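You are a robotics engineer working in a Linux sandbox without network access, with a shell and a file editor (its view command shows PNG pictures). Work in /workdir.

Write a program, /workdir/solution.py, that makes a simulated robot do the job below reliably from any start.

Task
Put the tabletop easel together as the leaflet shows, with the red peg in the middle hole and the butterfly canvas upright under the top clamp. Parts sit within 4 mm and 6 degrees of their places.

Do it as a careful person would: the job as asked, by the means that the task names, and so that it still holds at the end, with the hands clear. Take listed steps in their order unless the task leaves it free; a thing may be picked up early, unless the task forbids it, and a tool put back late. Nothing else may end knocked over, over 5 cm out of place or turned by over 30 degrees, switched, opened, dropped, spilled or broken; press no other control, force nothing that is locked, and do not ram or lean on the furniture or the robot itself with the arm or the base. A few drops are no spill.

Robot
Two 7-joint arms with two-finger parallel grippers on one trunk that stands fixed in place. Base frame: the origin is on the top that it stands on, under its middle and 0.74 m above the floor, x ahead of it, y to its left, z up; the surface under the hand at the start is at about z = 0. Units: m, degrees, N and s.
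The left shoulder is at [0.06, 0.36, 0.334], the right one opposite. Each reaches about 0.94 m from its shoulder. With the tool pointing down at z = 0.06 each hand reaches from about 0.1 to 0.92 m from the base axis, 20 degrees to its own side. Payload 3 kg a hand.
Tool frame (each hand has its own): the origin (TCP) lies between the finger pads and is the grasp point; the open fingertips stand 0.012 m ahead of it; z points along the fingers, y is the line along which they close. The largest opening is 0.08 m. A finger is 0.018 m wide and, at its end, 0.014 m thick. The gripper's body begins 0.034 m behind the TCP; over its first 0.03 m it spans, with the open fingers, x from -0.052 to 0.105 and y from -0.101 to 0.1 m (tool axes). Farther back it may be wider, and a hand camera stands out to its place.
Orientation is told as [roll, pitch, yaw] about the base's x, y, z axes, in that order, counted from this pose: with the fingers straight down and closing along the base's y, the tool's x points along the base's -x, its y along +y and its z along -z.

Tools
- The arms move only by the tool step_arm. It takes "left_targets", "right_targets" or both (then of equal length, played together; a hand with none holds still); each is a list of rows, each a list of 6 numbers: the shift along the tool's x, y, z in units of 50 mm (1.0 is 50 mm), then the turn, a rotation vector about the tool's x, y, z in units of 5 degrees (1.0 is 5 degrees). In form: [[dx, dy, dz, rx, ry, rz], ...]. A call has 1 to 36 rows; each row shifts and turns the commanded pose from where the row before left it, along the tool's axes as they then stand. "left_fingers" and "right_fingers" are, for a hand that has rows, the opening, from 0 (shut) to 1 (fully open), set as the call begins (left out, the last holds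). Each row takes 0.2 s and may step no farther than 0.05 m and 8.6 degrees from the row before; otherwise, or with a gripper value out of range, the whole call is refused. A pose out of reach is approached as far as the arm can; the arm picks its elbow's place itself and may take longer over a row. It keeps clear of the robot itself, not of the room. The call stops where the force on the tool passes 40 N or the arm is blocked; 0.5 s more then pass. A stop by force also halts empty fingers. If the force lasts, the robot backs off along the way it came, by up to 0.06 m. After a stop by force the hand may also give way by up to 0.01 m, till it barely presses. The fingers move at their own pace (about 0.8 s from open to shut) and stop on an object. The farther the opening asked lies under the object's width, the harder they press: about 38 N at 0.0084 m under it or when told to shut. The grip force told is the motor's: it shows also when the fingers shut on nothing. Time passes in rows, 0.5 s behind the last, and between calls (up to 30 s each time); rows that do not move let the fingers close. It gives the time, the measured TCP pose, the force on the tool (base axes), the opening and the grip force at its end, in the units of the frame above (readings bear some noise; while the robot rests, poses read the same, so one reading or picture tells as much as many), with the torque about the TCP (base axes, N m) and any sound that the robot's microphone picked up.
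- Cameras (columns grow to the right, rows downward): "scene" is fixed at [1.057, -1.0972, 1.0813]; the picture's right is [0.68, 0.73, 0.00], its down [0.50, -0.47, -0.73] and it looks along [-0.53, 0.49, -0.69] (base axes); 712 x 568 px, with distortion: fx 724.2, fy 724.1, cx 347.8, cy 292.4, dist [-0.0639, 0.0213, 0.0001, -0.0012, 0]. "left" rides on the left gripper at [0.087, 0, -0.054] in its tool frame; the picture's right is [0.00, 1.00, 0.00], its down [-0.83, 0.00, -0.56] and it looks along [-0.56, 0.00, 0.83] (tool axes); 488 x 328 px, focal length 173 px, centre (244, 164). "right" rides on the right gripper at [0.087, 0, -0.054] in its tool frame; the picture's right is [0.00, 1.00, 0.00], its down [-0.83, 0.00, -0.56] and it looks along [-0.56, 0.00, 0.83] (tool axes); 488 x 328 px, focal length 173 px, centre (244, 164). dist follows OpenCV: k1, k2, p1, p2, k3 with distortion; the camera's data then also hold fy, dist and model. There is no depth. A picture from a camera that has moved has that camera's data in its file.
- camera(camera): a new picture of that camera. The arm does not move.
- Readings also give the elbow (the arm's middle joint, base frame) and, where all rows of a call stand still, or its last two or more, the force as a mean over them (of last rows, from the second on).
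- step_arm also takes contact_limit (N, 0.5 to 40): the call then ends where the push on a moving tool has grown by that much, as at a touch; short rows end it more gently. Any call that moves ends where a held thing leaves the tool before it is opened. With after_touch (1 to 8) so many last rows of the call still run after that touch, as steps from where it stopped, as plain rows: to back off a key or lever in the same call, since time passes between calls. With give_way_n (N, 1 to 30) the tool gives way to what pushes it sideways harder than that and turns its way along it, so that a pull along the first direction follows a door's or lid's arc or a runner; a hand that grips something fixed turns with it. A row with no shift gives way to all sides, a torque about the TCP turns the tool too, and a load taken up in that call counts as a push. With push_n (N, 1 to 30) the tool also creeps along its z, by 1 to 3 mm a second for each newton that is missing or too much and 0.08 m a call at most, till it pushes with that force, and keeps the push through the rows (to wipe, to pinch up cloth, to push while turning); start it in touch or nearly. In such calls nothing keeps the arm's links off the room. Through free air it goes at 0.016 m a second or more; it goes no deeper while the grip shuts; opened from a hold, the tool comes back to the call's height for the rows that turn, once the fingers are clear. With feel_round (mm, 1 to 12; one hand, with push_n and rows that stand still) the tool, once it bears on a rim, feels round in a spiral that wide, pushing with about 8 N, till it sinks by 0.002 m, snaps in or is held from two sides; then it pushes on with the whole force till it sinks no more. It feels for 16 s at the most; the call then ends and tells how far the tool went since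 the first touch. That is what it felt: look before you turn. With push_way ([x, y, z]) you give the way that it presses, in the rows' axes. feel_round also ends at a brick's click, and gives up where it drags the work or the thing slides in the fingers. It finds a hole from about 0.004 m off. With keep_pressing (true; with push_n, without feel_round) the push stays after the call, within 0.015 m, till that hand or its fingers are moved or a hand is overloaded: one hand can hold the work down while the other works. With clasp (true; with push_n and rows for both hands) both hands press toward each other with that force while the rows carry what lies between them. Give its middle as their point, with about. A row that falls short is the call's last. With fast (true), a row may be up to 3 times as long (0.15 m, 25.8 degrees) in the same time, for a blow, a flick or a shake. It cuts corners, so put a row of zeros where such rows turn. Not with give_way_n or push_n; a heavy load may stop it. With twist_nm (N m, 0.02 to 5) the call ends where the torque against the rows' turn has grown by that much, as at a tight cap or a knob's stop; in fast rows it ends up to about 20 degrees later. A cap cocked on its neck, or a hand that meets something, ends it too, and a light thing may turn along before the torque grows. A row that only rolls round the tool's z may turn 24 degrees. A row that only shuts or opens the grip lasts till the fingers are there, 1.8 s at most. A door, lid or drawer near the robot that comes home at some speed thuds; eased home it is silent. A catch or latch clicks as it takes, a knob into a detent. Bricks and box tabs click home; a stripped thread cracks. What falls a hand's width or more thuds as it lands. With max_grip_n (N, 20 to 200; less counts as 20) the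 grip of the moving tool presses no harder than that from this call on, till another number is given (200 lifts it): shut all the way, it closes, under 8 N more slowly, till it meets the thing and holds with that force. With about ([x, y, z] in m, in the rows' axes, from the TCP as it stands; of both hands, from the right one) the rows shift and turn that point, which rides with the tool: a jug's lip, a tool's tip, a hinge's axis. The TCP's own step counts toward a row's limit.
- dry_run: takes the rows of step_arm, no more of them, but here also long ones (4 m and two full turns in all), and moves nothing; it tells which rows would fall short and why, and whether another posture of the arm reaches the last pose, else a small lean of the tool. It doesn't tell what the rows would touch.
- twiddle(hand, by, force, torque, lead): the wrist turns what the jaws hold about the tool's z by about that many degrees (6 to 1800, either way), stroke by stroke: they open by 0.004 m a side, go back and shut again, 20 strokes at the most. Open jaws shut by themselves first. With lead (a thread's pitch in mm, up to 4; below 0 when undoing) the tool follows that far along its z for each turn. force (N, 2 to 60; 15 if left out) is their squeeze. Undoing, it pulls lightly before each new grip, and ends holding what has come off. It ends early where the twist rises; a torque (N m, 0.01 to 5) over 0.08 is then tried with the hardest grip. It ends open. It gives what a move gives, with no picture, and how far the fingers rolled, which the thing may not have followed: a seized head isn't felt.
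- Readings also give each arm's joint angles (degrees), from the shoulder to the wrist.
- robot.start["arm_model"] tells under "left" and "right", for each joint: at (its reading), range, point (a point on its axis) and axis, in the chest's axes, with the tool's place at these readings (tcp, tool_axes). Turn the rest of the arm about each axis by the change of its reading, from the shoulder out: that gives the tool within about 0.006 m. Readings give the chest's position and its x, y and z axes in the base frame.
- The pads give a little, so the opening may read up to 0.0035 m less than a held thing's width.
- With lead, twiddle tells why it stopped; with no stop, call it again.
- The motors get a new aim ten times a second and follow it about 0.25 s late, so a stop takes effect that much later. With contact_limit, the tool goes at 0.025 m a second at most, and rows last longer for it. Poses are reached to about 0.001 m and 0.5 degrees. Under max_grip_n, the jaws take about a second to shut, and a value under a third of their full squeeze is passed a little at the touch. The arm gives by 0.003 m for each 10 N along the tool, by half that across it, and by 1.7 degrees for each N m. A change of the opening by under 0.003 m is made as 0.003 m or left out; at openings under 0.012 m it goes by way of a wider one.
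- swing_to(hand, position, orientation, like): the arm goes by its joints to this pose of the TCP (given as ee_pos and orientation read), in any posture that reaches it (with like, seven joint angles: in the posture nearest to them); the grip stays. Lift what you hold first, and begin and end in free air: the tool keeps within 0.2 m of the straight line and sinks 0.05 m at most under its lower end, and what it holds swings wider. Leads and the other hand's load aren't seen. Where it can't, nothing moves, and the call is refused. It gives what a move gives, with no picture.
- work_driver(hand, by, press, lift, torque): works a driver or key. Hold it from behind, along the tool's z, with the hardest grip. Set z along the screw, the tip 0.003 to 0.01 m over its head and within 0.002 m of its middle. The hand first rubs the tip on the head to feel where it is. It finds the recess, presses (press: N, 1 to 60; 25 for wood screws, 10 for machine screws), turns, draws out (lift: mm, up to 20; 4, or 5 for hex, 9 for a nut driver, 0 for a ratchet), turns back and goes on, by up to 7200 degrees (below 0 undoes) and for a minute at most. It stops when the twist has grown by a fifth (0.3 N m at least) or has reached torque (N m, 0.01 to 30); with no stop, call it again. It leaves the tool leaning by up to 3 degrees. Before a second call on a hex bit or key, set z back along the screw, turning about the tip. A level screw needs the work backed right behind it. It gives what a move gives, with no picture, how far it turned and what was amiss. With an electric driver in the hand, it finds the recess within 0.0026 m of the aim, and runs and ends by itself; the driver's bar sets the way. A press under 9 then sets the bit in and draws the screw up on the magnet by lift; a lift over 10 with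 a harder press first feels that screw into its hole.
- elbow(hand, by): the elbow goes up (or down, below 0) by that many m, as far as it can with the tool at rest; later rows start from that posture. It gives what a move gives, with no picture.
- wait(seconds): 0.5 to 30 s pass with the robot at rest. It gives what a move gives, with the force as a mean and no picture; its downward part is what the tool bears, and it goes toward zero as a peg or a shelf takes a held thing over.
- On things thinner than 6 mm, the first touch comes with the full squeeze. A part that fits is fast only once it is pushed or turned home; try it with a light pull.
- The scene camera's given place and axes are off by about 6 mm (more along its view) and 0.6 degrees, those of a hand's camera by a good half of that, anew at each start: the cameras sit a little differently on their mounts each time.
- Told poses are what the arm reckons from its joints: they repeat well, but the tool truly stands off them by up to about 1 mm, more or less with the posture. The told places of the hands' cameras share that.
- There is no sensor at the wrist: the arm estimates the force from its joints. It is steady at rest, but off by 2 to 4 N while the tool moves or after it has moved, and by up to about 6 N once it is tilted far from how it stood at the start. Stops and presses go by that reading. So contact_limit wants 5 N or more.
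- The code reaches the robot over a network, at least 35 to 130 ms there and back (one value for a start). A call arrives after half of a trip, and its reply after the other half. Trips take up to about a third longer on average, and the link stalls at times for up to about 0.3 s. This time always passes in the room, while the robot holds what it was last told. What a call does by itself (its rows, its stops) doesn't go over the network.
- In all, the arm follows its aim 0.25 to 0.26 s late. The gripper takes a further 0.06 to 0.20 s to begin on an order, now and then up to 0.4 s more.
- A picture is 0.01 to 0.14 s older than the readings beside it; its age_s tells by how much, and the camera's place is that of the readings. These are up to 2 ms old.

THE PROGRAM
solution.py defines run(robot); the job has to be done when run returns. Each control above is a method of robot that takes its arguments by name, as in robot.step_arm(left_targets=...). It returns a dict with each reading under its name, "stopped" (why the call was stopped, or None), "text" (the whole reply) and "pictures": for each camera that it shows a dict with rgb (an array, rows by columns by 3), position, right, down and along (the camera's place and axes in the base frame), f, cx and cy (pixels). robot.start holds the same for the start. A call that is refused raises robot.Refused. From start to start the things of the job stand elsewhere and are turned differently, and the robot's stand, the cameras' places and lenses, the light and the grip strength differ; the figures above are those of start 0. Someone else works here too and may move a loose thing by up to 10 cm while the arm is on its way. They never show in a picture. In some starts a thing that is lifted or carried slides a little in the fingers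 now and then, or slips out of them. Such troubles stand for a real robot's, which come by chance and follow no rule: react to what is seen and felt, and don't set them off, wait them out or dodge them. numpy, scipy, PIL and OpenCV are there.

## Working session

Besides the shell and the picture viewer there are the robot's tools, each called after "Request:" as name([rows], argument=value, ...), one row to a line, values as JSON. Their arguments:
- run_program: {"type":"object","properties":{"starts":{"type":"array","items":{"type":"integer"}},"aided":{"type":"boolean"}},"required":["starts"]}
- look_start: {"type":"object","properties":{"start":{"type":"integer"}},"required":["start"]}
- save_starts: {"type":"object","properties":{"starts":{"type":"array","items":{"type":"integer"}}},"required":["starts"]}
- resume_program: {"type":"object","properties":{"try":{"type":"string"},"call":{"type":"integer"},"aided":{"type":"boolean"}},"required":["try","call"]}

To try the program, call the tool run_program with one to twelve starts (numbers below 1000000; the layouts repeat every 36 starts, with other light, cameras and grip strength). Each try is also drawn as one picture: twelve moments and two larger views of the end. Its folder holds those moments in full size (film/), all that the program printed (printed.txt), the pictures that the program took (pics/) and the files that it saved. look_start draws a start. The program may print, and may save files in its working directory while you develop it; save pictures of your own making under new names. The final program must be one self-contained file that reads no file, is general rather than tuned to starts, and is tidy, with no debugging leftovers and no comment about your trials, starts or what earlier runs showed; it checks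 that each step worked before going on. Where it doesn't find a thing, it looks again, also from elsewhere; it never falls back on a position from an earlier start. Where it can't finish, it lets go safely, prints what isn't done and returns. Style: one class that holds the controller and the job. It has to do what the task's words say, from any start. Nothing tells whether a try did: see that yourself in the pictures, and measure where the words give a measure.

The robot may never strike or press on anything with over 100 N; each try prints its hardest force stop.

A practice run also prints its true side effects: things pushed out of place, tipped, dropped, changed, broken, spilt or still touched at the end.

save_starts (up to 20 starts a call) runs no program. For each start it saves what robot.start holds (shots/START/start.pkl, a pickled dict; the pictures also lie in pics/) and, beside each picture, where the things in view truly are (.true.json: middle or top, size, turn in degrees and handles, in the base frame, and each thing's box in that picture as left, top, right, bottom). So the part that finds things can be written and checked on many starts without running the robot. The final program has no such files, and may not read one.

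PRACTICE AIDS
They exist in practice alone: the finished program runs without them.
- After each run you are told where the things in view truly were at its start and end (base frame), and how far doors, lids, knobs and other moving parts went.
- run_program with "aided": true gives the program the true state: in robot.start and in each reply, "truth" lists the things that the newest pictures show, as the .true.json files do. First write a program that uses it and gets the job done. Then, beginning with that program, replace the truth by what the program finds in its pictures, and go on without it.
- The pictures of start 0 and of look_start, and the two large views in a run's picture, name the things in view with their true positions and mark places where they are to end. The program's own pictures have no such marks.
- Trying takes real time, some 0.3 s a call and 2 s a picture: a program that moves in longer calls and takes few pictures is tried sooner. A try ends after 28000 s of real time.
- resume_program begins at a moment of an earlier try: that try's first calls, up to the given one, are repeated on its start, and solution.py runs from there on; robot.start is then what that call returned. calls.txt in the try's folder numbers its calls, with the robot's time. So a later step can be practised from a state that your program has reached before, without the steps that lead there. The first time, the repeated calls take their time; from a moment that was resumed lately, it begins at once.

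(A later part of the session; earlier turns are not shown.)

```bash
cd /workdir; mkdir -p v; python3 -c "
import json,pickle
from PIL import Image
for s in range(36):
    t=json.load(open(f'shots/{s}/pics/000_scene.true.json'))['things']
    d=pickle.load(open(f'shots/{s}/start.pkl','rb'))
    print(s, d['left_ee_pos'], d['right_ee_pos'], d['chest position'],d['pictures']['scene']['position'], d['pictures']['scene']['rgb'].shape, d['pictures']['left']['rgb'].shape, d['pictures']['left']['f'])
    for x in t: print('   ',x['name'],x['centre'],x['size'],x['yaw'],x['tilt'])
for k in range(4):
    W=Image.new('RGB',(712*3,568*3))
    for i in range(9):
        W.paste(Image.open(f'shots/{k*9+i}/pics/000_scene.png'),(712*(i%3),568*(i//3)))
    W.save(f'v/all{k}.png')
"
```

```text
0 [0.5901, -0.0774, 0.2996] [0.391, -0.5667, 0.3408] [0.0001, -0.0, 0.334] [ 1.057  -1.0972  1.0813] (568, 712, 3) (328, 488, 3) 172.8
    easel foot [0.303, -0.641, 0.035] [0.174, 0.19, 0.07] 130.0 0
    easel mast [0.311, -0.22, 0.021] [0.024, 0.016, 0.29] 173.0 90
    ledge peg [0.395, -0.109, 0.015] [0.017, 0.017, 0.038] 83.0 90
    canvas ledge [0.404, -0.333, 0.019] [0.15, 0.055, 0.025] -171.0 0
    butterfly canvas [0.254, -0.152, 0.071] [0.13, 0.017, 0.13] 83.0 0
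    top clamp [0.446, -0.175, 0.013] [0.052, 0.055, 0.025] -111.0 15
    easel parts board [0.326, -0.221, 0.01] [0.34, 0.21, 0.02] 83.0 0
    easel leaflet [0.06, -0.697, 0.133] [0.42, 0.193, 0.265] 90.0 0
1 [0.5398, -0.0052, 0.3376] [0.3731, -0.4262, 0.2721] [0.0, -0.0001, 0.3341] [ 0.4778 -1.1853  0.825 ] (568, 712, 3) (328, 488, 3) 172.8
    easel foot [0.288, -0.539, 0.035] [0.174, 0.19, 0.07] -78.0 0
    easel mast [0.289, -0.164, 0.021] [0.024, 0.016, 0.29] 178.0 90
    ledge peg [0.363, -0.047, 0.015] [0.017, 0.017, 0.038] 88.0 90
    canvas ledge [0.389, -0.307, 0.019] [0.15, 0.055, 0.025] 168.0 0
    butterfly canvas [0.227, -0.101, 0.071] [0.13, 0.017, 0.13] 88.0 0
    top clamp [0.368, -0.115, 0.02] [0.052, 0.055, 0.025] 88.0 0
    easel parts board [0.304, -0.165, 0.01] [0.34, 0.21, 0.02] 88.0 0
2 [0.5552, -0.0707, 0.3106] [0.3963, -0.4685, 0.358] [-0.0, -0.0001, 0.3339] [ 0.7873 -0.5556  1.4095] (568, 712, 3) (328, 488, 3) 172.8
    easel foot [0.358, -0.556, 0.035] [0.174, 0.19, 0.07] 71.0 0
    easel mast [0.324, -0.215, 0.021] [0.024, 0.016, 0.29] 178.0 90
    ledge peg [0.396, -0.097, 0.015] [0.017, 0.017, 0.038] 88.0 90
    canvas ledge [0.401, -0.297, 0.019] [0.15, 0.055, 0.025] 88.0 0
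    butterfly canvas [0.261, -0.153, 0.071] [0.13, 0.017, 0.13] 88.0 0
    top clamp [0.432, -0.161, 0.019] [0.052, 0.055, 0.025] 105.0 10
    easel parts board [0.339, -0.215, 0.01] [0.34, 0.21, 0.02] 88.0 0
3 [0.556, -0.0627, 0.3298] [0.4062, -0.5549, 0.3094] [-0.0001, -0.0002, 0.3341] [ 0.585  -0.6518  1.0839] (568, 712, 3) (328, 488, 3) 172.8
    easel foot [0.322, -0.592, 0.035] [0.174, 0.19, 0.07] -76.0 0
    easel mast [0.264, -0.178, 0.021] [0.024, 0.016, 0.29] 174.0 90
    ledge peg [0.345, -0.065, 0.015] [0.017, 0.017, 0.038] 84.0 90
    canvas ledge [0.353, -0.278, 0.019] [0.15, 0.055, 0.025] -69.0 0
    butterfly canvas [0.205, -0.111, 0.071] [0.13, 0.017, 0.13] 84.0 0
    top clamp [0.391, -0.143, 0.016] [0.052, 0.055, 0.025] 139.0 8
    easel parts board [0.279, -0.179, 0.01] [0.34, 0.21, 0.02] 84.0 0
4 [0.5574, -0.0542, 0.3073] [0.3004, -0.4173, 0.3539] [0.0002, 0.0001, 0.334] [ 0.646  -0.413   1.1078] (568, 712, 3) (328, 488, 3) 172.8
    easel foot [0.279, -0.574, 0.035] [0.174, 0.19, 0.07] 27.0 0
    easel mast [0.292, -0.161, 0.021] [0.024, 0.016, 0.29] -177.0 90
    ledge peg [0.355, -0.038, 0.015] [0.017, 0.017, 0.038] 93.0 90
    canvas ledge [0.415, -0.31, 0.019] [0.15, 0.055, 0.025] -49.0 0
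    butterfly canvas [0.224, -0.104, 0.071] [0.13, 0.017, 0.13] 93.0 0
    top clamp [0.41, -0.132, 0.017] [0.052, 0.055, 0.025] 42.0 9
    easel parts board [0.307, -0.16, 0.01] [0.34, 0.21, 0.02] 93.0 0
5 [0.6286, -0.0693, 0.3107] [0.3272, -0.4963, 0.2834] [-0.0001, 0.0, 0.3339] [ 0.5123 -0.7386  1.0978] (568, 712, 3) (328, 488, 3) 172.8
    easel foot [0.24, -0.554, 0.035] [0.174, 0.19, 0.07] -130.0 0
    easel mast [0.238, -0.21, 0.021] [0.024, 0.016, 0.29] -177.0 90
    ledge peg [0.301, -0.087, 0.015] [0.017, 0.017, 0.038] 93.0 90
    canvas ledge [0.326, -0.309, 0.019] [0.15, 0.055, 0.025] -74.0 0
    butterfly canvas [0.17, -0.153, 0.071] [0.13, 0.017, 0.13] 93.0 0
    top clamp [0.358, -0.158, 0.015] [0.052, 0.055, 0.025] -149.0 15
    easel parts board [0.253, -0.209, 0.01] [0.34, 0.21, 0.02] 93.0 0
6 [0.5518, -0.0951, 0.2832] [0.4552, -0.4942, 0.2985] [-0.0001, -0.0002, 0.334] [ 0.5845 -0.6678  1.0758] (568, 712, 3) (328, 488, 3) 172.8
    easel foot [0.333, -0.565, 0.035] [0.174, 0.19, 0.07] -136.0 0
    easel mast [0.309, -0.209, 0.021] [0.024, 0.016, 0.29] 175.0 90
    ledge peg [0.388, -0.095, 0.015] [0.017, 0.017, 0.038] 85.0 90
    canvas ledge [0.409, -0.312, 0.019] [0.15, 0.055, 0.025] 145.0 0
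    butterfly canvas [0.249, -0.144, 0.071] [0.13, 0.017, 0.13] 85.0 0
    top clamp [0.408, -0.2, 0.019] [0.052, 0.055, 0.025] 86.0 1
    easel parts board [0.324, -0.21, 0.01] [0.34, 0.21, 0.02] 85.0 0
7 [0.6053, -0.0157, 0.2596] [0.4133, -0.5386, 0.3598] [0.0, 0.0001, 0.3341] [ 0.5785 -0.529   1.142 ] (568, 712, 3) (328, 488, 3) 172.8
    easel foot [0.274, -0.624, 0.035] [0.174, 0.19, 0.07] -105.0 0
    easel mast [0.338, -0.248, 0.021] [0.024, 0.016, 0.29] 178.0 90
    ledge peg [0.412, -0.131, 0.015] [0.017, 0.017, 0.038] 88.0 90
    canvas ledge [0.443, -0.314, 0.019] [0.15, 0.055, 0.025] -159.0 0
    butterfly canvas [0.276, -0.186, 0.071] [0.13, 0.017, 0.13] 88.0 0
    top clamp [0.436, -0.208, 0.019] [0.052, 0.055, 0.025] 69.0 2
    easel parts board [0.353, -0.249, 0.01] [0.34, 0.21, 0.02] 88.0 0
8 [0.5556, -0.0678, 0.2896] [0.3376, -0.4918, 0.3523] [0.0001, -0.0, 0.334] [ 0.663  -0.4684  1.4227] (568, 712, 3) (328, 488, 3) 172.8
    easel foot [0.282, -0.556, 0.035] [0.174, 0.19, 0.07] 135.0 0
    easel mast [0.225, -0.236, 0.021] [0.024, 0.016, 0.29] -177.0 90
    ledge peg [0.287, -0.113, 0.015] [0.017, 0.017, 0.038] 93.0 90
    canvas ledge [0.308, -0.312, 0.019] [0.15, 0.055, 0.025] 93.0 0
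    butterfly canvas [0.156, -0.18, 0.071] [0.13, 0.017, 0.13] 93.0 0
    top clamp [0.298, -0.18, 0.02] [0.052, 0.055, 0.025] 93.0 0
    easel parts board [0.24, -0.236, 0.01] [0.34, 0.21, 0.02] 93.0 0
9 [0.4847, -0.0015, 0.3549] [0.3672, -0.5626, 0.2584] [-0.0002, -0.0001, 0.3341] [ 0.7078 -0.5848  1.439 ] (568, 712, 3) (328, 488, 3) 172.8
    easel foot [0.305, -0.605, 0.035] [0.174, 0.19, 0.07] -154.0 0
    easel mast [0.297, -0.212, 0.021] [0.024, 0.016, 0.29] -174.0 90
    ledge peg [0.353, -0.085, 0.015] [0.017, 0.017, 0.038] 96.0 90
    canvas ledge [0.384, -0.283, 0.019] [0.15, 0.055, 0.025] 96.0 0
    butterfly canvas [0.226, -0.159, 0.071] [0.13, 0.017, 0.13] 96.0 0
    top clamp [0.367, -0.152, 0.02] [0.052, 0.055, 0.025] 96.0 0
    easel leaflet [0.036, -0.706, 0.133] [0.42, 0.193, 0.265] 91.0 0
    easel parts board [0.312, -0.21, 0.01] [0.34, 0.21, 0.02] 96.0 0
10 [0.5513, -0.0932, 0.3065] [0.39, -0.5266, 0.3085] [-0.0001, 0.0001, 0.3339] [ 0.843  -0.5566  1.3931] (568, 712, 3) (328, 488, 3) 172.8
    easel foot [0.319, -0.555, 0.035] [0.174, 0.19, 0.07] 70.0 0
    easel mast [0.315, -0.207, 0.021] [0.024, 0.016, 0.29] -177.0 90
    ledge peg [0.378, -0.083, 0.015] [0.017, 0.017, 0.038] 93.0 90
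    canvas ledge [0.399, -0.282, 0.019] [0.15, 0.055, 0.025] 93.0 0
    butterfly canvas [0.247, -0.15, 0.071] [0.13, 0.017, 0.13] 93.0 0
    top clamp [0.422, -0.144, 0.018] [0.052, 0.055, 0.025] -162.0 18
    easel parts board [0.33, -0.206, 0.01] [0.34, 0.21, 0.02] 93.0 0
11 [0.5525, -0.0899, 0.3335] [0.4403, -0.5069, 0.3216] [-0.0001, 0.0, 0.3338] [ 0.7188 -0.7345  1.4181] (568, 712, 3) (328, 488, 3) 172.8
    easel foot [0.313, -0.553, 0.035] [0.174, 0.19, 0.07] 65.0 0
    easel mast [0.277, -0.169, 0.021] [0.024, 0.016, 0.29] 174.0 90
    ledge peg [0.358, -0.057, 0.015] [0.017, 0.017, 0.038] 84.0 90
    canvas ledge [0.384, -0.243, 0.019] [0.15, 0.055, 0.025] -42.0 0
    butterfly canvas [0.219, -0.102, 0.071] [0.13, 0.017, 0.13] 84.0 0
    top clamp [0.358, -0.126, 0.02] [0.052, 0.055, 0.025] 84.0 0
    easel parts board [0.292, -0.171, 0.01] [0.34, 0.21, 0.02] 84.0 0
12 [0.5852, -0.0574, 0.2625] [0.4227, -0.5556, 0.3595] [0.0001, -0.0001, 0.334] [ 0.5833 -1.2348  0.6958] (568, 712, 3) (328, 488, 3) 172.8
    easel foot [0.384, -0.606, 0.035] [0.174, 0.19, 0.07] -159.0 0
    easel mast [0.313, -0.251, 0.021] [0.024, 0.016, 0.29] 179.0 90
    ledge peg [0.385, -0.132, 0.015] [0.017, 0.017, 0.038] 89.0 90
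    canvas ledge [0.431, -0.315, 0.019] [0.15, 0.055, 0.025] -36.0 0
    butterfly canvas [0.249, -0.189, 0.071] [0.13, 0.017, 0.13] 89.0 0
    top clamp [0.444, -0.188, 0.014] [0.052, 0.055, 0.025] 9.0 11
    easel parts board [0.328, -0.251, 0.01] [0.34, 0.21, 0.02] 89.0 0
    easel leaflet [0.111, -0.715, 0.133] [0.42, 0.193, 0.265] 82.0 0
13 [0.5529, -0.0721, 0.2877] [0.3511, -0.3867, 0.3494] [0.0, -0.0, 0.3341] [ 0.8506 -1.1512  0.7042] (568, 712, 3) (328, 488, 3) 172.8
    easel foot [0.276, -0.609, 0.035] [0.174, 0.19, 0.07] 171.0 0
    easel mast [0.32, -0.252, 0.021] [0.024, 0.016, 0.29] 179.0 90
    ledge peg [0.392, -0.133, 0.015] [0.017, 0.017, 0.038] 89.0 90
    canvas ledge [0.438, -0.362, 0.018] [0.15, 0.055, 0.025] 125.0 5
    butterfly canvas [0.256, -0.19, 0.071] [0.13, 0.017, 0.13] 89.0 0
    top clamp [0.398, -0.202, 0.02] [0.052, 0.055, 0.025] 89.0 0
    easel parts board [0.335, -0.252, 0.01] [0.34, 0.21, 0.02] 89.0 0
14 [0.6169, -0.0358, 0.3525] [0.4343, -0.5199, 0.2843] [0.0001, -0.0001, 0.3341] [ 0.8729 -0.6725  1.3954] (568, 712, 3) (328, 488, 3) 172.8
    easel foot [0.305, -0.611, 0.035] [0.174, 0.19, 0.07] -37.0 0
    easel mast [0.331, -0.253, 0.021] [0.024, 0.016, 0.29] -177.0 90
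    ledge peg [0.393, -0.13, 0.015] [0.017, 0.017, 0.038] 93.0 90
    canvas ledge [0.415, -0.329, 0.019] [0.15, 0.055, 0.025] 93.0 0
    butterfly canvas [0.263, -0.197, 0.071] [0.13, 0.017, 0.13] 93.0 0
    top clamp [0.437, -0.205, 0.017] [0.052, 0.055, 0.025] 80.0 10
    easel parts board [0.346, -0.253, 0.01] [0.34, 0.21, 0.02] 93.0 0
15 [0.5501, -0.102, 0.2802] [0.4339, -0.5366, 0.302] [-0.0, -0.0001, 0.334] [ 0.9152 -1.4546  1.4595] (568, 712, 3) (328, 488, 3) 172.8
    easel foot [0.296, -0.585, 0.035] [0.174, 0.19, 0.07] -7.0 0
    easel mast [0.318, -0.211, 0.021] [0.024, 0.016, 0.29] 172.0 90
    ledge peg [0.404, -0.102, 0.015] [0.017, 0.017, 0.038] 82.0 90
    canvas ledge [0.425, -0.358, 0.018] [0.15, 0.055, 0.025] -155.0 5
    butterfly canvas [0.262, -0.142, 0.071] [0.13, 0.017, 0.13] 82.0 0
    top clamp [0.441, -0.193, 0.016] [0.052, 0.055, 0.025] -32.0 12
    easel parts board [0.333, -0.213, 0.01] [0.34, 0.21, 0.02] 82.0 0
16 [0.5792, -0.0526, 0.3373] [0.3635, -0.5603, 0.3013] [-0.0001, -0.0, 0.334] [ 0.7671 -0.5922  1.405 ] (568, 712, 3) (328, 488, 3) 172.8
    easel foot [0.289, -0.606, 0.035] [0.174, 0.19, 0.07] -61.0 0
    easel mast [0.317, -0.266, 0.021] [0.024, 0.016, 0.29] -166.0 90
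    ledge peg [0.355, -0.133, 0.015] [0.017, 0.017, 0.038] 104.0 90
    canvas ledge [0.462, -0.327, 0.019] [0.15, 0.055, 0.025] -52.0 0
    butterfly canvas [0.239, -0.224, 0.071] [0.13, 0.017, 0.13] 104.0 0
    top clamp [0.408, -0.183, 0.019] [0.052, 0.055, 0.025] 140.0 11
    easel parts board [0.331, -0.263, 0.01] [0.34, 0.21, 0.02] 104.0 0
    easel leaflet [0.031, -0.727, 0.133] [0.42, 0.193, 0.265] 94.0 0
17 [0.4847, -0.0161, 0.289] [0.4188, -0.5252, 0.3489] [-0.0001, 0.0002, 0.334] [ 0.7436 -1.1817  0.6986] (568, 712, 3) (328, 488, 3) 172.8
    easel foot [0.307, -0.623, 0.035] [0.174, 0.19, 0.07] 16.0 0
    easel mast [0.325, -0.232, 0.021] [0.024, 0.016, 0.29] 176.0 90
    ledge peg [0.402, -0.117, 0.015] [0.017, 0.017, 0.038] 86.0 90
    canvas ledge [0.442, -0.318, 0.019] [0.15, 0.055, 0.025] -157.0 0
    butterfly canvas [0.264, -0.168, 0.071] [0.13, 0.017, 0.13] 86.0 0
    top clamp [0.404, -0.185, 0.02] [0.052, 0.055, 0.025] 86.0 0
    easel parts board [0.34, -0.233, 0.01] [0.34, 0.21, 0.02] 86.0 0
18 [0.5572, -0.0543, 0.3576] [0.3776, -0.463, 0.3444] [-0.0, 0.0, 0.334] [ 0.6018 -0.6134  1.1212] (568, 712, 3) (328, 488, 3) 172.8
    easel foot [0.27, -0.543, 0.035] [0.174, 0.19, 0.07] 101.0 0
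    easel mast [0.317, -0.235, 0.021] [0.024, 0.016, 0.29] -176.0 90
    ledge peg [0.378, -0.111, 0.015] [0.017, 0.017, 0.038] 94.0 90
    canvas ledge [0.429, -0.338, 0.019] [0.15, 0.055, 0.025] 77.0 0
    butterfly canvas [0.248, -0.18, 0.071] [0.13, 0.017, 0.13] 94.0 0
    top clamp [0.446, -0.168, 0.013] [0.052, 0.055, 0.025] -41.0 15
    easel parts board [0.332, -0.234, 0.01] [0.34, 0.21, 0.02] 94.0 0
19 [0.5503, -0.1029, 0.3082] [0.3582, -0.5539, 0.257] [0.0001, 0.0, 0.3339] [ 0.7842 -1.0324  0.7613] (568, 712, 3) (328, 488, 3) 172.8
    easel foot [0.339, -0.611, 0.035] [0.174, 0.19, 0.07] -17.0 0
    easel mast [0.308, -0.228, 0.021] [0.024, 0.016, 0.29] 176.0 90
    ledge peg [0.386, -0.114, 0.015] [0.017, 0.017, 0.038] 86.0 90
    canvas ledge [0.4, -0.328, 0.019] [0.15, 0.055, 0.025] -87.0 0
    butterfly canvas [0.248, -0.164, 0.071] [0.13, 0.017, 0.13] 86.0 0
    top clamp [0.445, -0.177, 0.013] [0.052, 0.055, 0.025] -95.0 15
    easel leaflet [0.068, -0.706, 0.133] [0.42, 0.193, 0.265] 99.0 0
    easel parts board [0.323, -0.23, 0.01] [0.34, 0.21, 0.02] 86.0 0
20 [0.5477, -0.0819, 0.3485] [0.4352, -0.4718, 0.3596] [0.0002, 0.0001, 0.334] [ 0.7024 -0.5479  1.0934] (568, 712, 3) (328, 488, 3) 172.8
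    easel foot [0.369, -0.573, 0.035] [0.174, 0.19, 0.07] 133.0 0
    easel mast [0.318, -0.25, 0.021] [0.024, 0.016, 0.29] -177.0 90
    ledge peg [0.38, -0.126, 0.015] [0.017, 0.017, 0.038] 93.0 90
    canvas ledge [0.401, -0.326, 0.019] [0.15, 0.055, 0.025] 93.0 0
    butterfly canvas [0.25, -0.194, 0.071] [0.13, 0.017, 0.13] 93.0 0
    top clamp [0.391, -0.194, 0.02] [0.052, 0.055, 0.025] 93.0 0
    easel parts board [0.333, -0.249, 0.01] [0.34, 0.21, 0.02] 93.0 0
21 [0.5556, -0.0683, 0.3553] [0.4196, -0.4744, 0.3597] [-0.0002, -0.0, 0.334] [ 0.7962 -1.2818  1.0599] (568, 712, 3) (328, 488, 3) 172.8
    easel foot [0.314, -0.546, 0.035] [0.174, 0.19, 0.07] 105.0 0
    easel mast [0.29, -0.198, 0.021] [0.024, 0.016, 0.29] -179.0 90
    ledge peg [0.356, -0.076, 0.015] [0.017, 0.017, 0.038] 91.0 90
    canvas ledge [0.397, -0.269, 0.019] [0.15, 0.055, 0.025] -29.0 0
    butterfly canvas [0.224, -0.139, 0.071] [0.13, 0.017, 0.13] 91.0 0
    top clamp [0.409, -0.15, 0.016] [0.052, 0.055, 0.025] 72.0 8
22 [0.5858, -0.0781, 0.3163] [0.3522, -0.4925, 0.2892] [-0.0, 0.0, 0.334] [ 0.3782 -1.2507  0.7258] (568, 712, 3) (328, 488, 3) 172.8
    easel foot [0.274, -0.573, 0.035] [0.174, 0.19, 0.07] -40.0 0
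    easel mast [0.26, -0.181, 0.021] [0.024, 0.016, 0.29] 166.0 90
    ledge peg [0.356, -0.081, 0.015] [0.017, 0.017, 0.038] 76.0 90
    canvas ledge [0.328, -0.302, 0.019] [0.15, 0.055, 0.025] -80.0 0
    butterfly canvas [0.212, -0.107, 0.071] [0.13, 0.017, 0.13] 76.0 0
    top clamp [0.383, -0.026, 0.013] [0.052, 0.055, 0.025] -20.0 15
    easel parts board [0.274, -0.184, 0.01] [0.34, 0.21, 0.02] 76.0 0
23 [0.6374, -0.0154, 0.2837] [0.3326, -0.446, 0.3513] [-0.0001, 0.0001, 0.334] [ 0.5536 -0.6073  1.1055] (568, 712, 3) (328, 488, 3) 172.8
    easel foot [0.342, -0.57, 0.035] [0.174, 0.19, 0.07] 24.0 0
    easel mast [0.322, -0.209, 0.021] [0.024, 0.016, 0.29] 171.0 90
    ledge peg [0.408, -0.101, 0.015] [0.017, 0.017, 0.038] 81.0 90
    canvas ledge [0.45, -0.31, 0.017] [0.15, 0.055, 0.025] -60.0 5
    butterfly canvas [0.266, -0.14, 0.071] [0.13, 0.017, 0.13] 81.0 0
    top clamp [0.405, -0.169, 0.02] [0.052, 0.055, 0.025] 81.0 0
    easel parts board [0.336, -0.211, 0.01] [0.34, 0.21, 0.02] 81.0 0
24 [0.5564, -0.0614, 0.3011] [0.4232, -0.522, 0.342] [-0.0001, 0.0001, 0.334] [ 0.5879 -0.6444  1.0827] (568, 712, 3) (328, 488, 3) 172.8
    easel foot [0.312, -0.623, 0.035] [0.174, 0.19, 0.07] -151.0 0
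    easel mast [0.32, -0.224, 0.021] [0.024, 0.016, 0.29] 162.0 90
    ledge peg [0.423, -0.131, 0.015] [0.017, 0.017, 0.038] 72.0 90
    canvas ledge [0.371, -0.324, 0.019] [0.15, 0.055, 0.025] 72.0 0
    butterfly canvas [0.277, -0.146, 0.071] [0.13, 0.017, 0.13] 72.0 0
    top clamp [0.436, -0.193, 0.018] [0.052, 0.055, 0.025] 145.0 10
    easel parts board [0.335, -0.228, 0.01] [0.34, 0.21, 0.02] 72.0 0
25 [0.6587, -0.0135, 0.2772] [0.3635, -0.4096, 0.2647] [-0.0, 0.0002, 0.3341] [ 0.8509 -1.518   0.8615] (568, 712, 3) (328, 488, 3) 172.8
    easel foot [0.3, -0.604, 0.035] [0.174, 0.19, 0.07] 104.0 0
    easel mast [0.34, -0.236, 0.021] [0.024, 0.016, 0.29] -175.0 90
    ledge peg [0.399, -0.11, 0.015] [0.017, 0.017, 0.038] 95.0 90
    canvas ledge [0.45, -0.34, 0.019] [0.15, 0.055, 0.025] 131.0 0
    butterfly canvas [0.271, -0.182, 0.071] [0.13, 0.017, 0.13] 95.0 0
    top clamp [0.412, -0.178, 0.02] [0.052, 0.055, 0.025] 95.0 0
    easel parts board [0.355, -0.235, 0.01] [0.34, 0.21, 0.02] 95.0 0
26 [0.6135, -0.0762, 0.2581] [0.6943, -0.36, 0.2406] [-0.0, -0.0001, 0.3339] [ 0.6898 -0.6062  1.0882] (568, 712, 3) (328, 488, 3) 172.8
    easel foot [0.347, -0.625, 0.035] [0.174, 0.19, 0.07] 141.0 0
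    easel mast [0.33, -0.249, 0.021] [0.024, 0.016, 0.29] -179.0 90
    ledge peg [0.396, -0.128, 0.015] [0.017, 0.017, 0.038] 91.0 90
    canvas ledge [0.449, -0.346, 0.019] [0.15, 0.055, 0.025] -109.0 0
    butterfly canvas [0.264, -0.191, 0.071] [0.13, 0.017, 0.13] 91.0 0
    top clamp [0.405, -0.196, 0.02] [0.052, 0.055, 0.025] 91.0 0
    easel parts board [0.345, -0.249, 0.01] [0.34, 0.21, 0.02] 91.0 0
27 [0.5504, -0.0995, 0.3438] [0.4421, -0.539, 0.3596] [0.0001, -0.0, 0.3341] [ 0.6614 -0.6026  1.036 ] (568, 712, 3) (328, 488, 3) 172.8
    easel foot [0.347, -0.568, 0.035] [0.174, 0.19, 0.07] -73.0 0
    easel mast [0.308, -0.233, 0.021] [0.024, 0.016, 0.29] 179.0 90
    ledge peg [0.38, -0.114, 0.015] [0.017, 0.017, 0.038] 89.0 90
    canvas ledge [0.386, -0.314, 0.019] [0.15, 0.055, 0.025] 89.0 0
    butterfly canvas [0.245, -0.171, 0.071] [0.13, 0.017, 0.13] 89.0 0
    top clamp [0.386, -0.182, 0.02] [0.052, 0.055, 0.025] 89.0 0
    easel parts board [0.323, -0.233, 0.01] [0.34, 0.21, 0.02] 89.0 0
28 [0.5569, -0.0576, 0.343] [0.4671, -0.4828, 0.3073] [-0.0, 0.0, 0.3341] [ 0.7619 -0.1152  1.3605] (568, 712, 3) (328, 488, 3) 172.8
    easel foot [0.347, -0.495, 0.035] [0.174, 0.19, 0.07] -65.0 0
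    easel mast [0.263, -0.176, 0.021] [0.024, 0.016, 0.29] 179.0 90
    ledge peg [0.335, -0.058, 0.015] [0.017, 0.017, 0.038] 89.0 90
    canvas ledge [0.365, -0.215, 0.019] [0.15, 0.055, 0.025] -43.0 0
    butterfly canvas [0.199, -0.114, 0.071] [0.13, 0.017, 0.13] 89.0 0
    top clamp [0.198, -0.233, 0.015] [0.052, 0.055, 0.025] 110.0 8
29 [0.5402, -0.0244, 0.3102] [0.4492, -0.4754, 0.3592] [-0.0, 0.0001, 0.3339] [ 0.689  -0.5007  1.4336] (568, 712, 3) (328, 488, 3) 172.8
    easel foot [0.27, -0.538, 0.035] [0.174, 0.19, 0.07] -120.0 0
    easel mast [0.297, -0.171, 0.021] [0.024, 0.016, 0.29] -168.0 90
    ledge peg [0.34, -0.039, 0.015] [0.017, 0.017, 0.038] 102.0 90
    canvas ledge [0.419, -0.31, 0.019] [0.15, 0.055, 0.025] -52.0 0
    butterfly canvas [0.221, -0.125, 0.071] [0.13, 0.017, 0.13] 102.0 0
    top clamp [0.373, -0.133, 0.019] [0.052, 0.055, 0.025] 26.0 2
    easel parts board [0.311, -0.168, 0.01] [0.34, 0.21, 0.02] 102.0 0
30 [0.5737, -0.0248, 0.3343] [0.3505, -0.4186, 0.2971] [-0.0, -0.0, 0.334] [ 0.7255 -0.7906  1.4149] (568, 712, 3) (328, 488, 3) 172.8
    easel foot [0.298, -0.575, 0.035] [0.174, 0.19, 0.07] -30.0 0
    easel mast [0.335, -0.253, 0.021] [0.024, 0.016, 0.29] -178.0 90
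    ledge peg [0.399, -0.131, 0.015] [0.017, 0.017, 0.038] 92.0 90
    canvas ledge [0.449, -0.391, 0.019] [0.15, 0.055, 0.025] 179.0 0
    butterfly canvas [0.268, -0.196, 0.071] [0.13, 0.017, 0.13] 92.0 0
    top clamp [0.409, -0.198, 0.02] [0.052, 0.055, 0.025] 92.0 0
    easel parts board [0.35, -0.253, 0.01] [0.34, 0.21, 0.02] 92.0 0
31 [0.4843, -0.03, 0.2985] [0.407, -0.4331, 0.3595] [0.0, -0.0, 0.3339] [ 0.6097 -0.3961  1.1026] (568, 712, 3) (328, 488, 3) 172.8
    easel foot [0.314, -0.546, 0.035] [0.174, 0.19, 0.07] 43.0 0
    easel mast [0.282, -0.192, 0.021] [0.024, 0.016, 0.29] 173.0 90
    ledge peg [0.365, -0.081, 0.015] [0.017, 0.017, 0.038] 83.0 90
    canvas ledge [0.398, -0.257, 0.018] [0.15, 0.055, 0.025] 0.0 4
    butterfly canvas [0.225, -0.124, 0.071] [0.13, 0.017, 0.13] 83.0 0
    top clamp [0.358, -0.157, 0.02] [0.052, 0.055, 0.025] -38.0 0
    easel parts board [0.297, -0.194, 0.01] [0.34, 0.21, 0.02] 83.0 0
32 [0.4767, -0.0906, 0.3553] [0.4054, -0.5354, 0.2573] [0.0002, 0.0002, 0.3338] [ 0.738  -0.7852  1.423 ] (568, 712, 3) (328, 488, 3) 172.8
    easel foot [0.36, -0.633, 0.035] [0.174, 0.19, 0.07] -35.0 0
    easel mast [0.312, -0.208, 0.021] [0.024, 0.016, 0.29] 175.0 90
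    ledge peg [0.391, -0.095, 0.015] [0.017, 0.017, 0.038] 85.0 90
    canvas ledge [0.384, -0.295, 0.019] [0.15, 0.055, 0.025] 85.0 0
    butterfly canvas [0.253, -0.143, 0.071] [0.13, 0.017, 0.13] 85.0 0
    top clamp [0.393, -0.163, 0.02] [0.052, 0.055, 0.025] 85.0 0
    easel parts board [0.327, -0.21, 0.01] [0.34, 0.21, 0.02] 85.0 0
33 [0.5512, -0.003, 0.2815] [0.352, -0.5405, 0.2753] [-0.0002, -0.0, 0.3341] [ 0.7075 -1.1012  0.8306] (568, 712, 3) (328, 488, 3) 172.8
    easel foot [0.337, -0.609, 0.035] [0.174, 0.19, 0.07] 103.0 0
    easel mast [0.336, -0.205, 0.021] [0.024, 0.016, 0.29] 174.0 90
    ledge peg [0.417, -0.093, 0.015] [0.017, 0.017, 0.038] 84.0 90
    canvas ledge [0.462, -0.29, 0.017] [0.15, 0.055, 0.025] -147.0 5
    butterfly canvas [0.278, -0.139, 0.071] [0.13, 0.017, 0.13] 84.0 0
    top clamp [0.418, -0.162, 0.02] [0.052, 0.055, 0.025] 84.0 0
    easel leaflet [0.079, -0.724, 0.133] [0.42, 0.193, 0.265] 91.0 0
    easel parts board [0.351, -0.207, 0.01] [0.34, 0.21, 0.02] 84.0 0
34 [0.6172, -0.0224, 0.2898] [0.2965, -0.4304, 0.3573] [0.0001, -0.0, 0.3339] [ 0.7498 -0.7119  1.4044] (568, 712, 3) (328, 488, 3) 172.8
    easel foot [0.316, -0.604, 0.035] [0.174, 0.19, 0.07] 116.0 0
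    easel mast [0.318, -0.252, 0.021] [0.024, 0.016, 0.29] -178.0 90
    ledge peg [0.382, -0.129, 0.015] [0.017, 0.017, 0.038] 92.0 90
    canvas ledge [0.401, -0.329, 0.019] [0.15, 0.055, 0.025] 92.0 0
    butterfly canvas [0.251, -0.195, 0.071] [0.13, 0.017, 0.13] 92.0 0
    top clamp [0.392, -0.197, 0.02] [0.052, 0.055, 0.025] 92.0 0
    easel parts board [0.333, -0.252, 0.01] [0.34, 0.21, 0.02] 92.0 0
35 [0.5581, -0.048, 0.2679] [0.4085, -0.4637, 0.3056] [0.0001, 0.0001, 0.334] [ 0.6046 -0.5862  1.1201] (568, 712, 3) (328, 488, 3) 172.8
    easel foot [0.309, -0.63, 0.035] [0.174, 0.19, 0.07] 58.0 0
    easel mast [0.32, -0.245, 0.021] [0.024, 0.016, 0.29] 173.0 90
    ledge peg [0.403, -0.134, 0.015] [0.017, 0.017, 0.038] 83.0 90
    canvas ledge [0.435, -0.307, 0.019] [0.15, 0.055, 0.025] 5.0 4
    butterfly canvas [0.263, -0.178, 0.071] [0.13, 0.017, 0.13] 83.0 0
    top clamp [0.439, -0.205, 0.018] [0.052, 0.055, 0.025] 53.0 9
    easel parts board [0.335, -0.247, 0.01] [0.34, 0.21, 0.02] 83.0 0
```

View /workdir/v/all0.png

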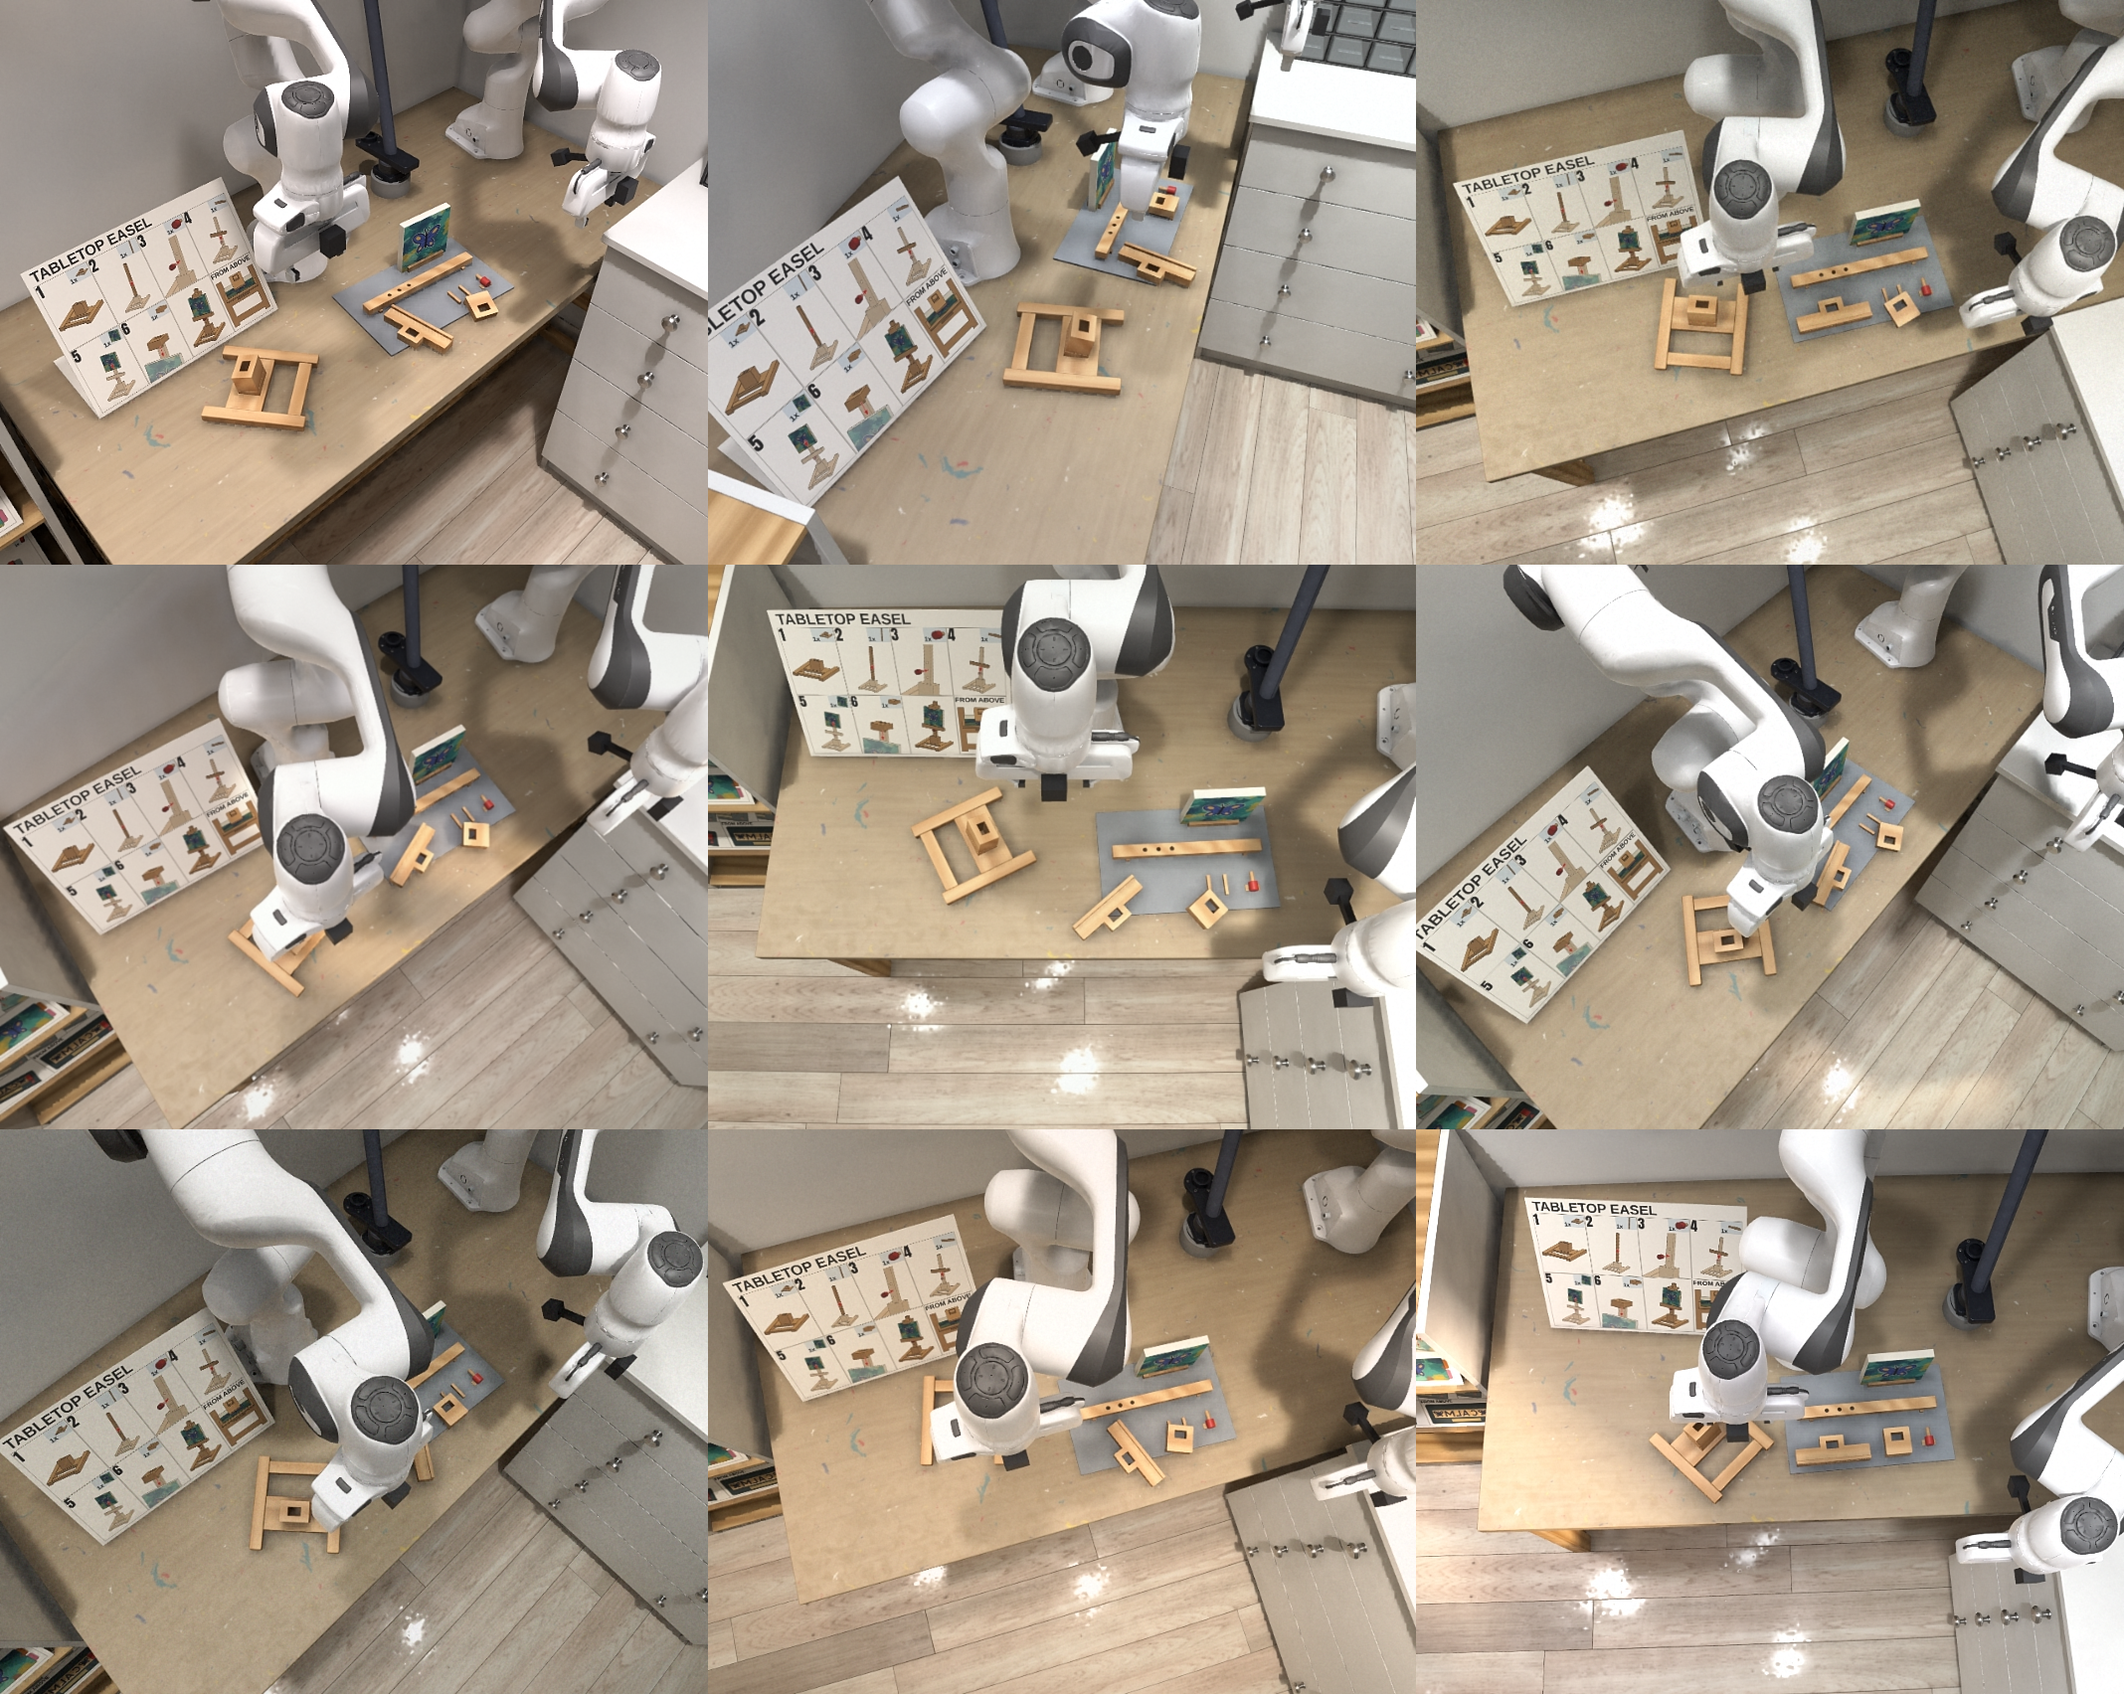

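View /workdir/v/all1.png

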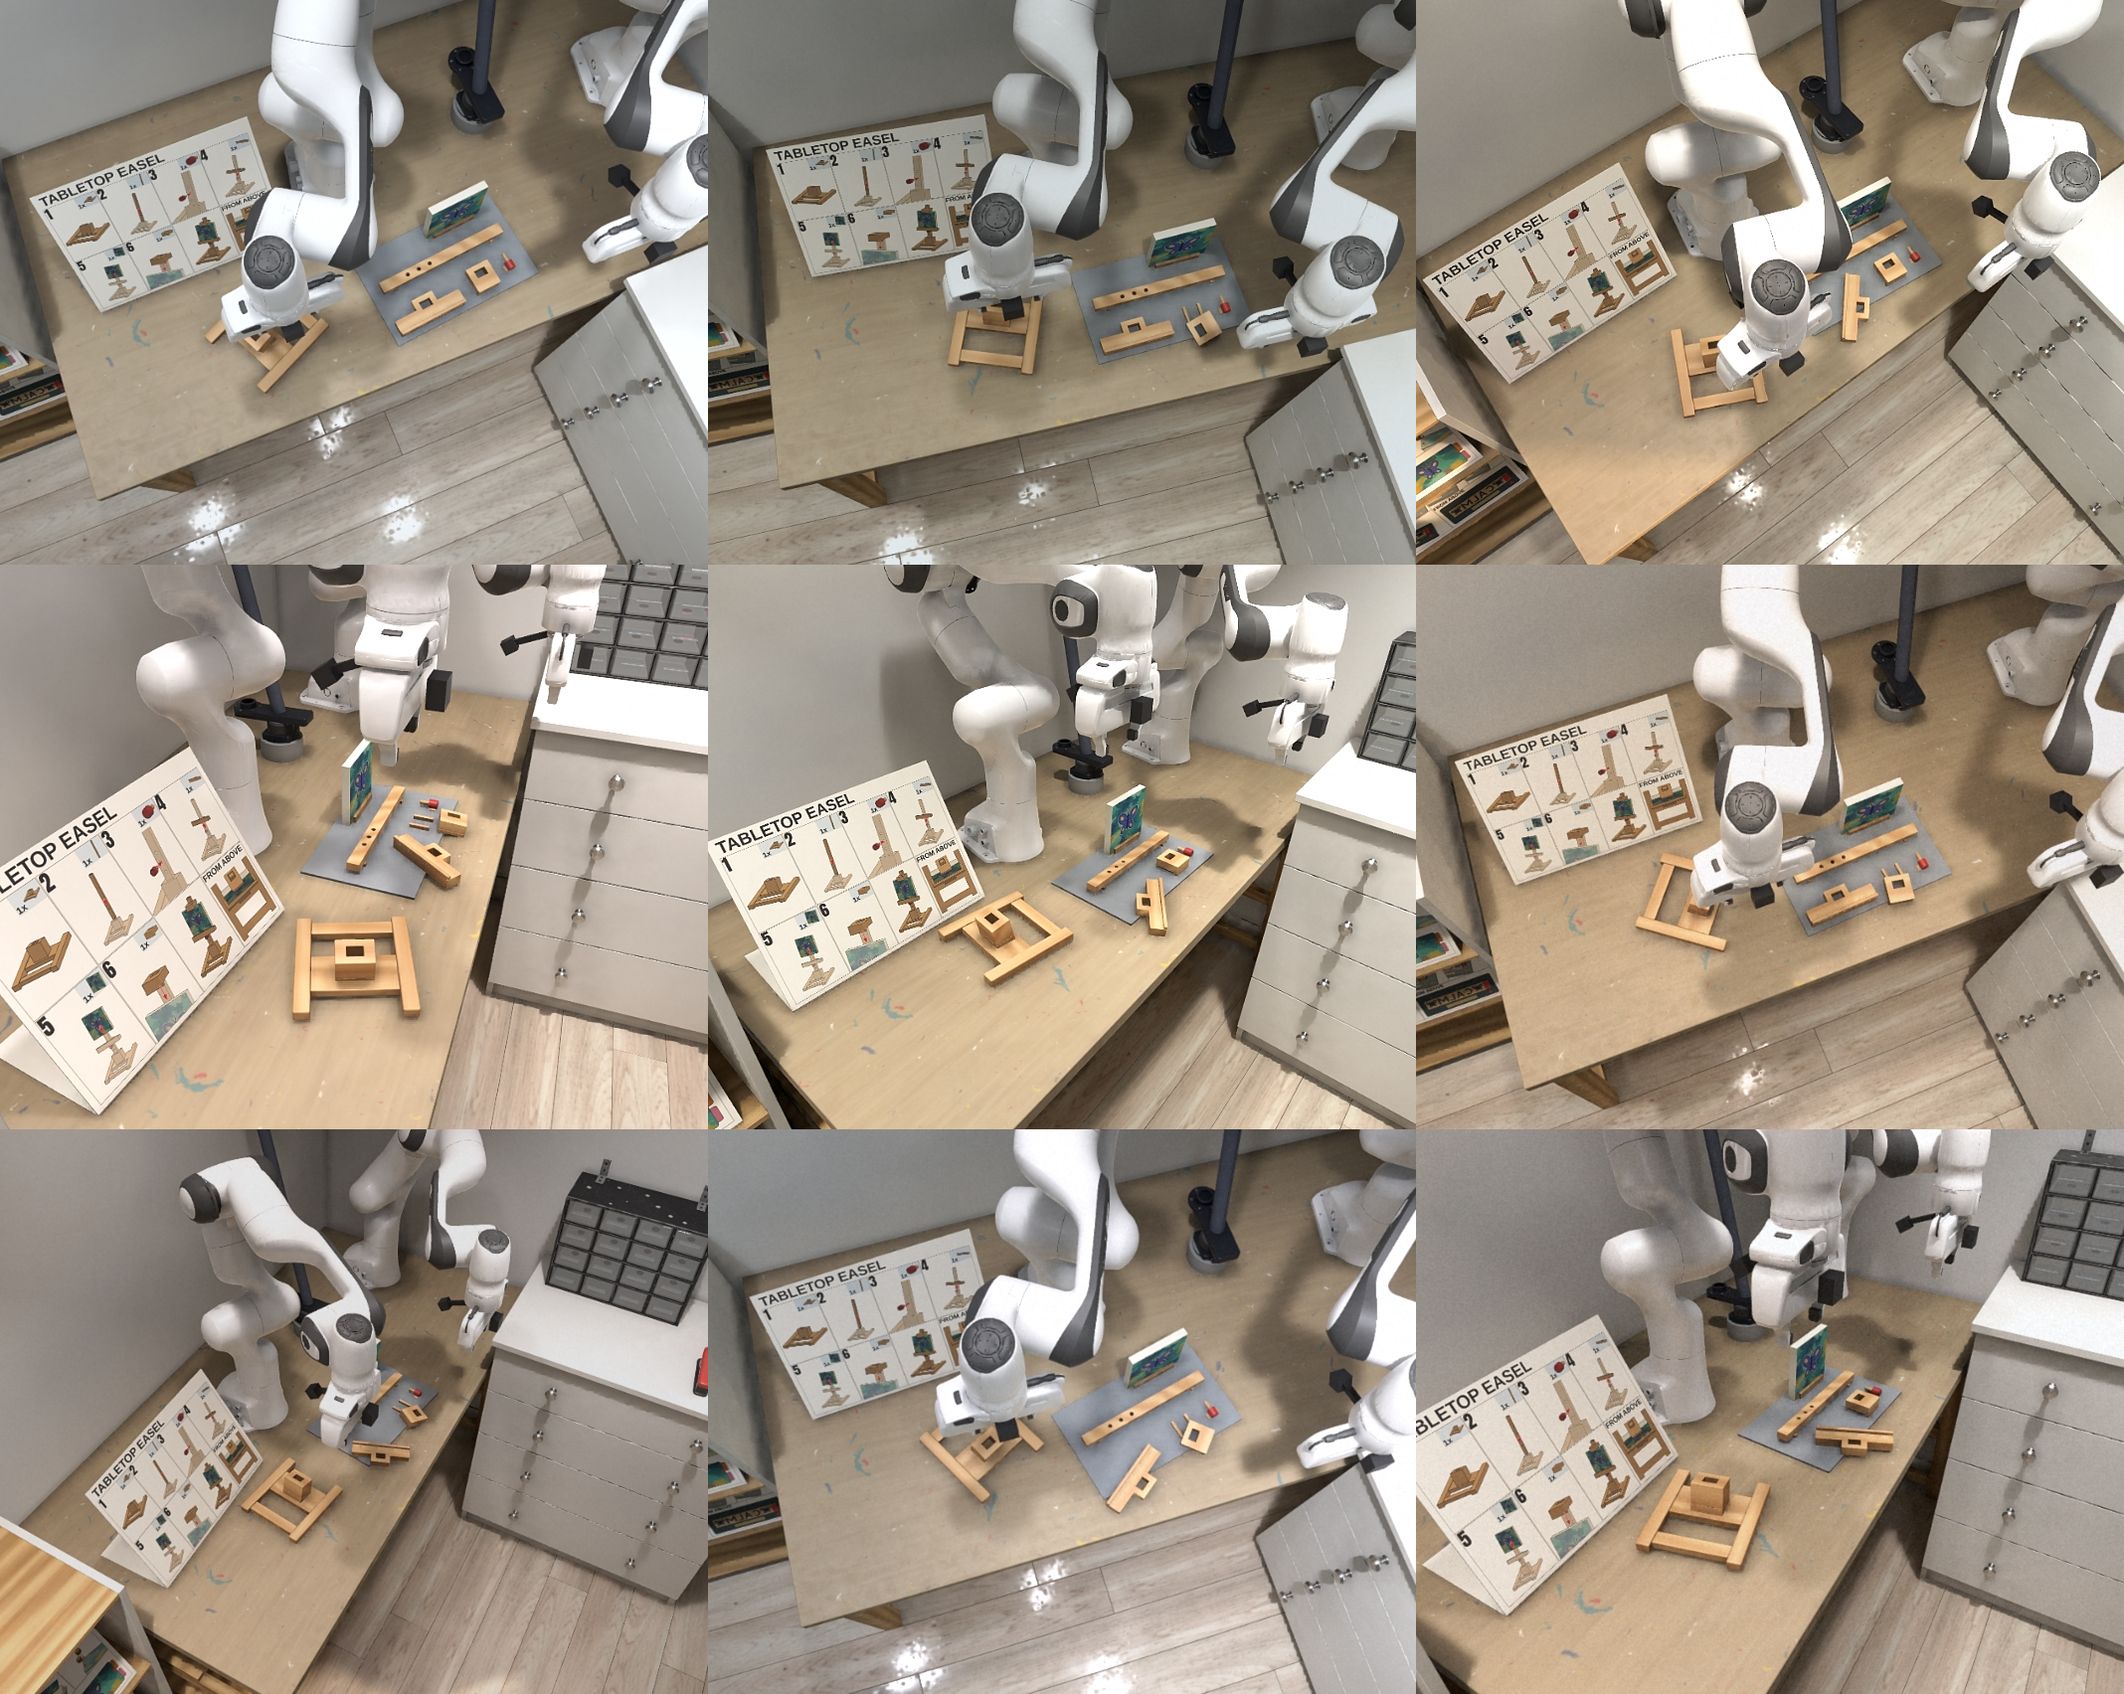

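```bash
cd /workdir; python3 -c "
from PIL import Image
a=Image.open('shots/12/pics/000_scene.png').crop((0,170,300,560)).resize((1200,1560),Image.LANCZOS); a.save('v/a.png')
a=Image.open('shots/4/pics/000_scene.png').crop((50,35,320,205)).resize((1620,1020),Image.LANCZOS); a.save('v/b.png')
a=Image.open('shots/12/pics/000_scene.png').crop((280,160,500,470)).resize((1100,1550),Image.LANCZOS); a.save('v/c.png')
"
```

```text
(no output)
```

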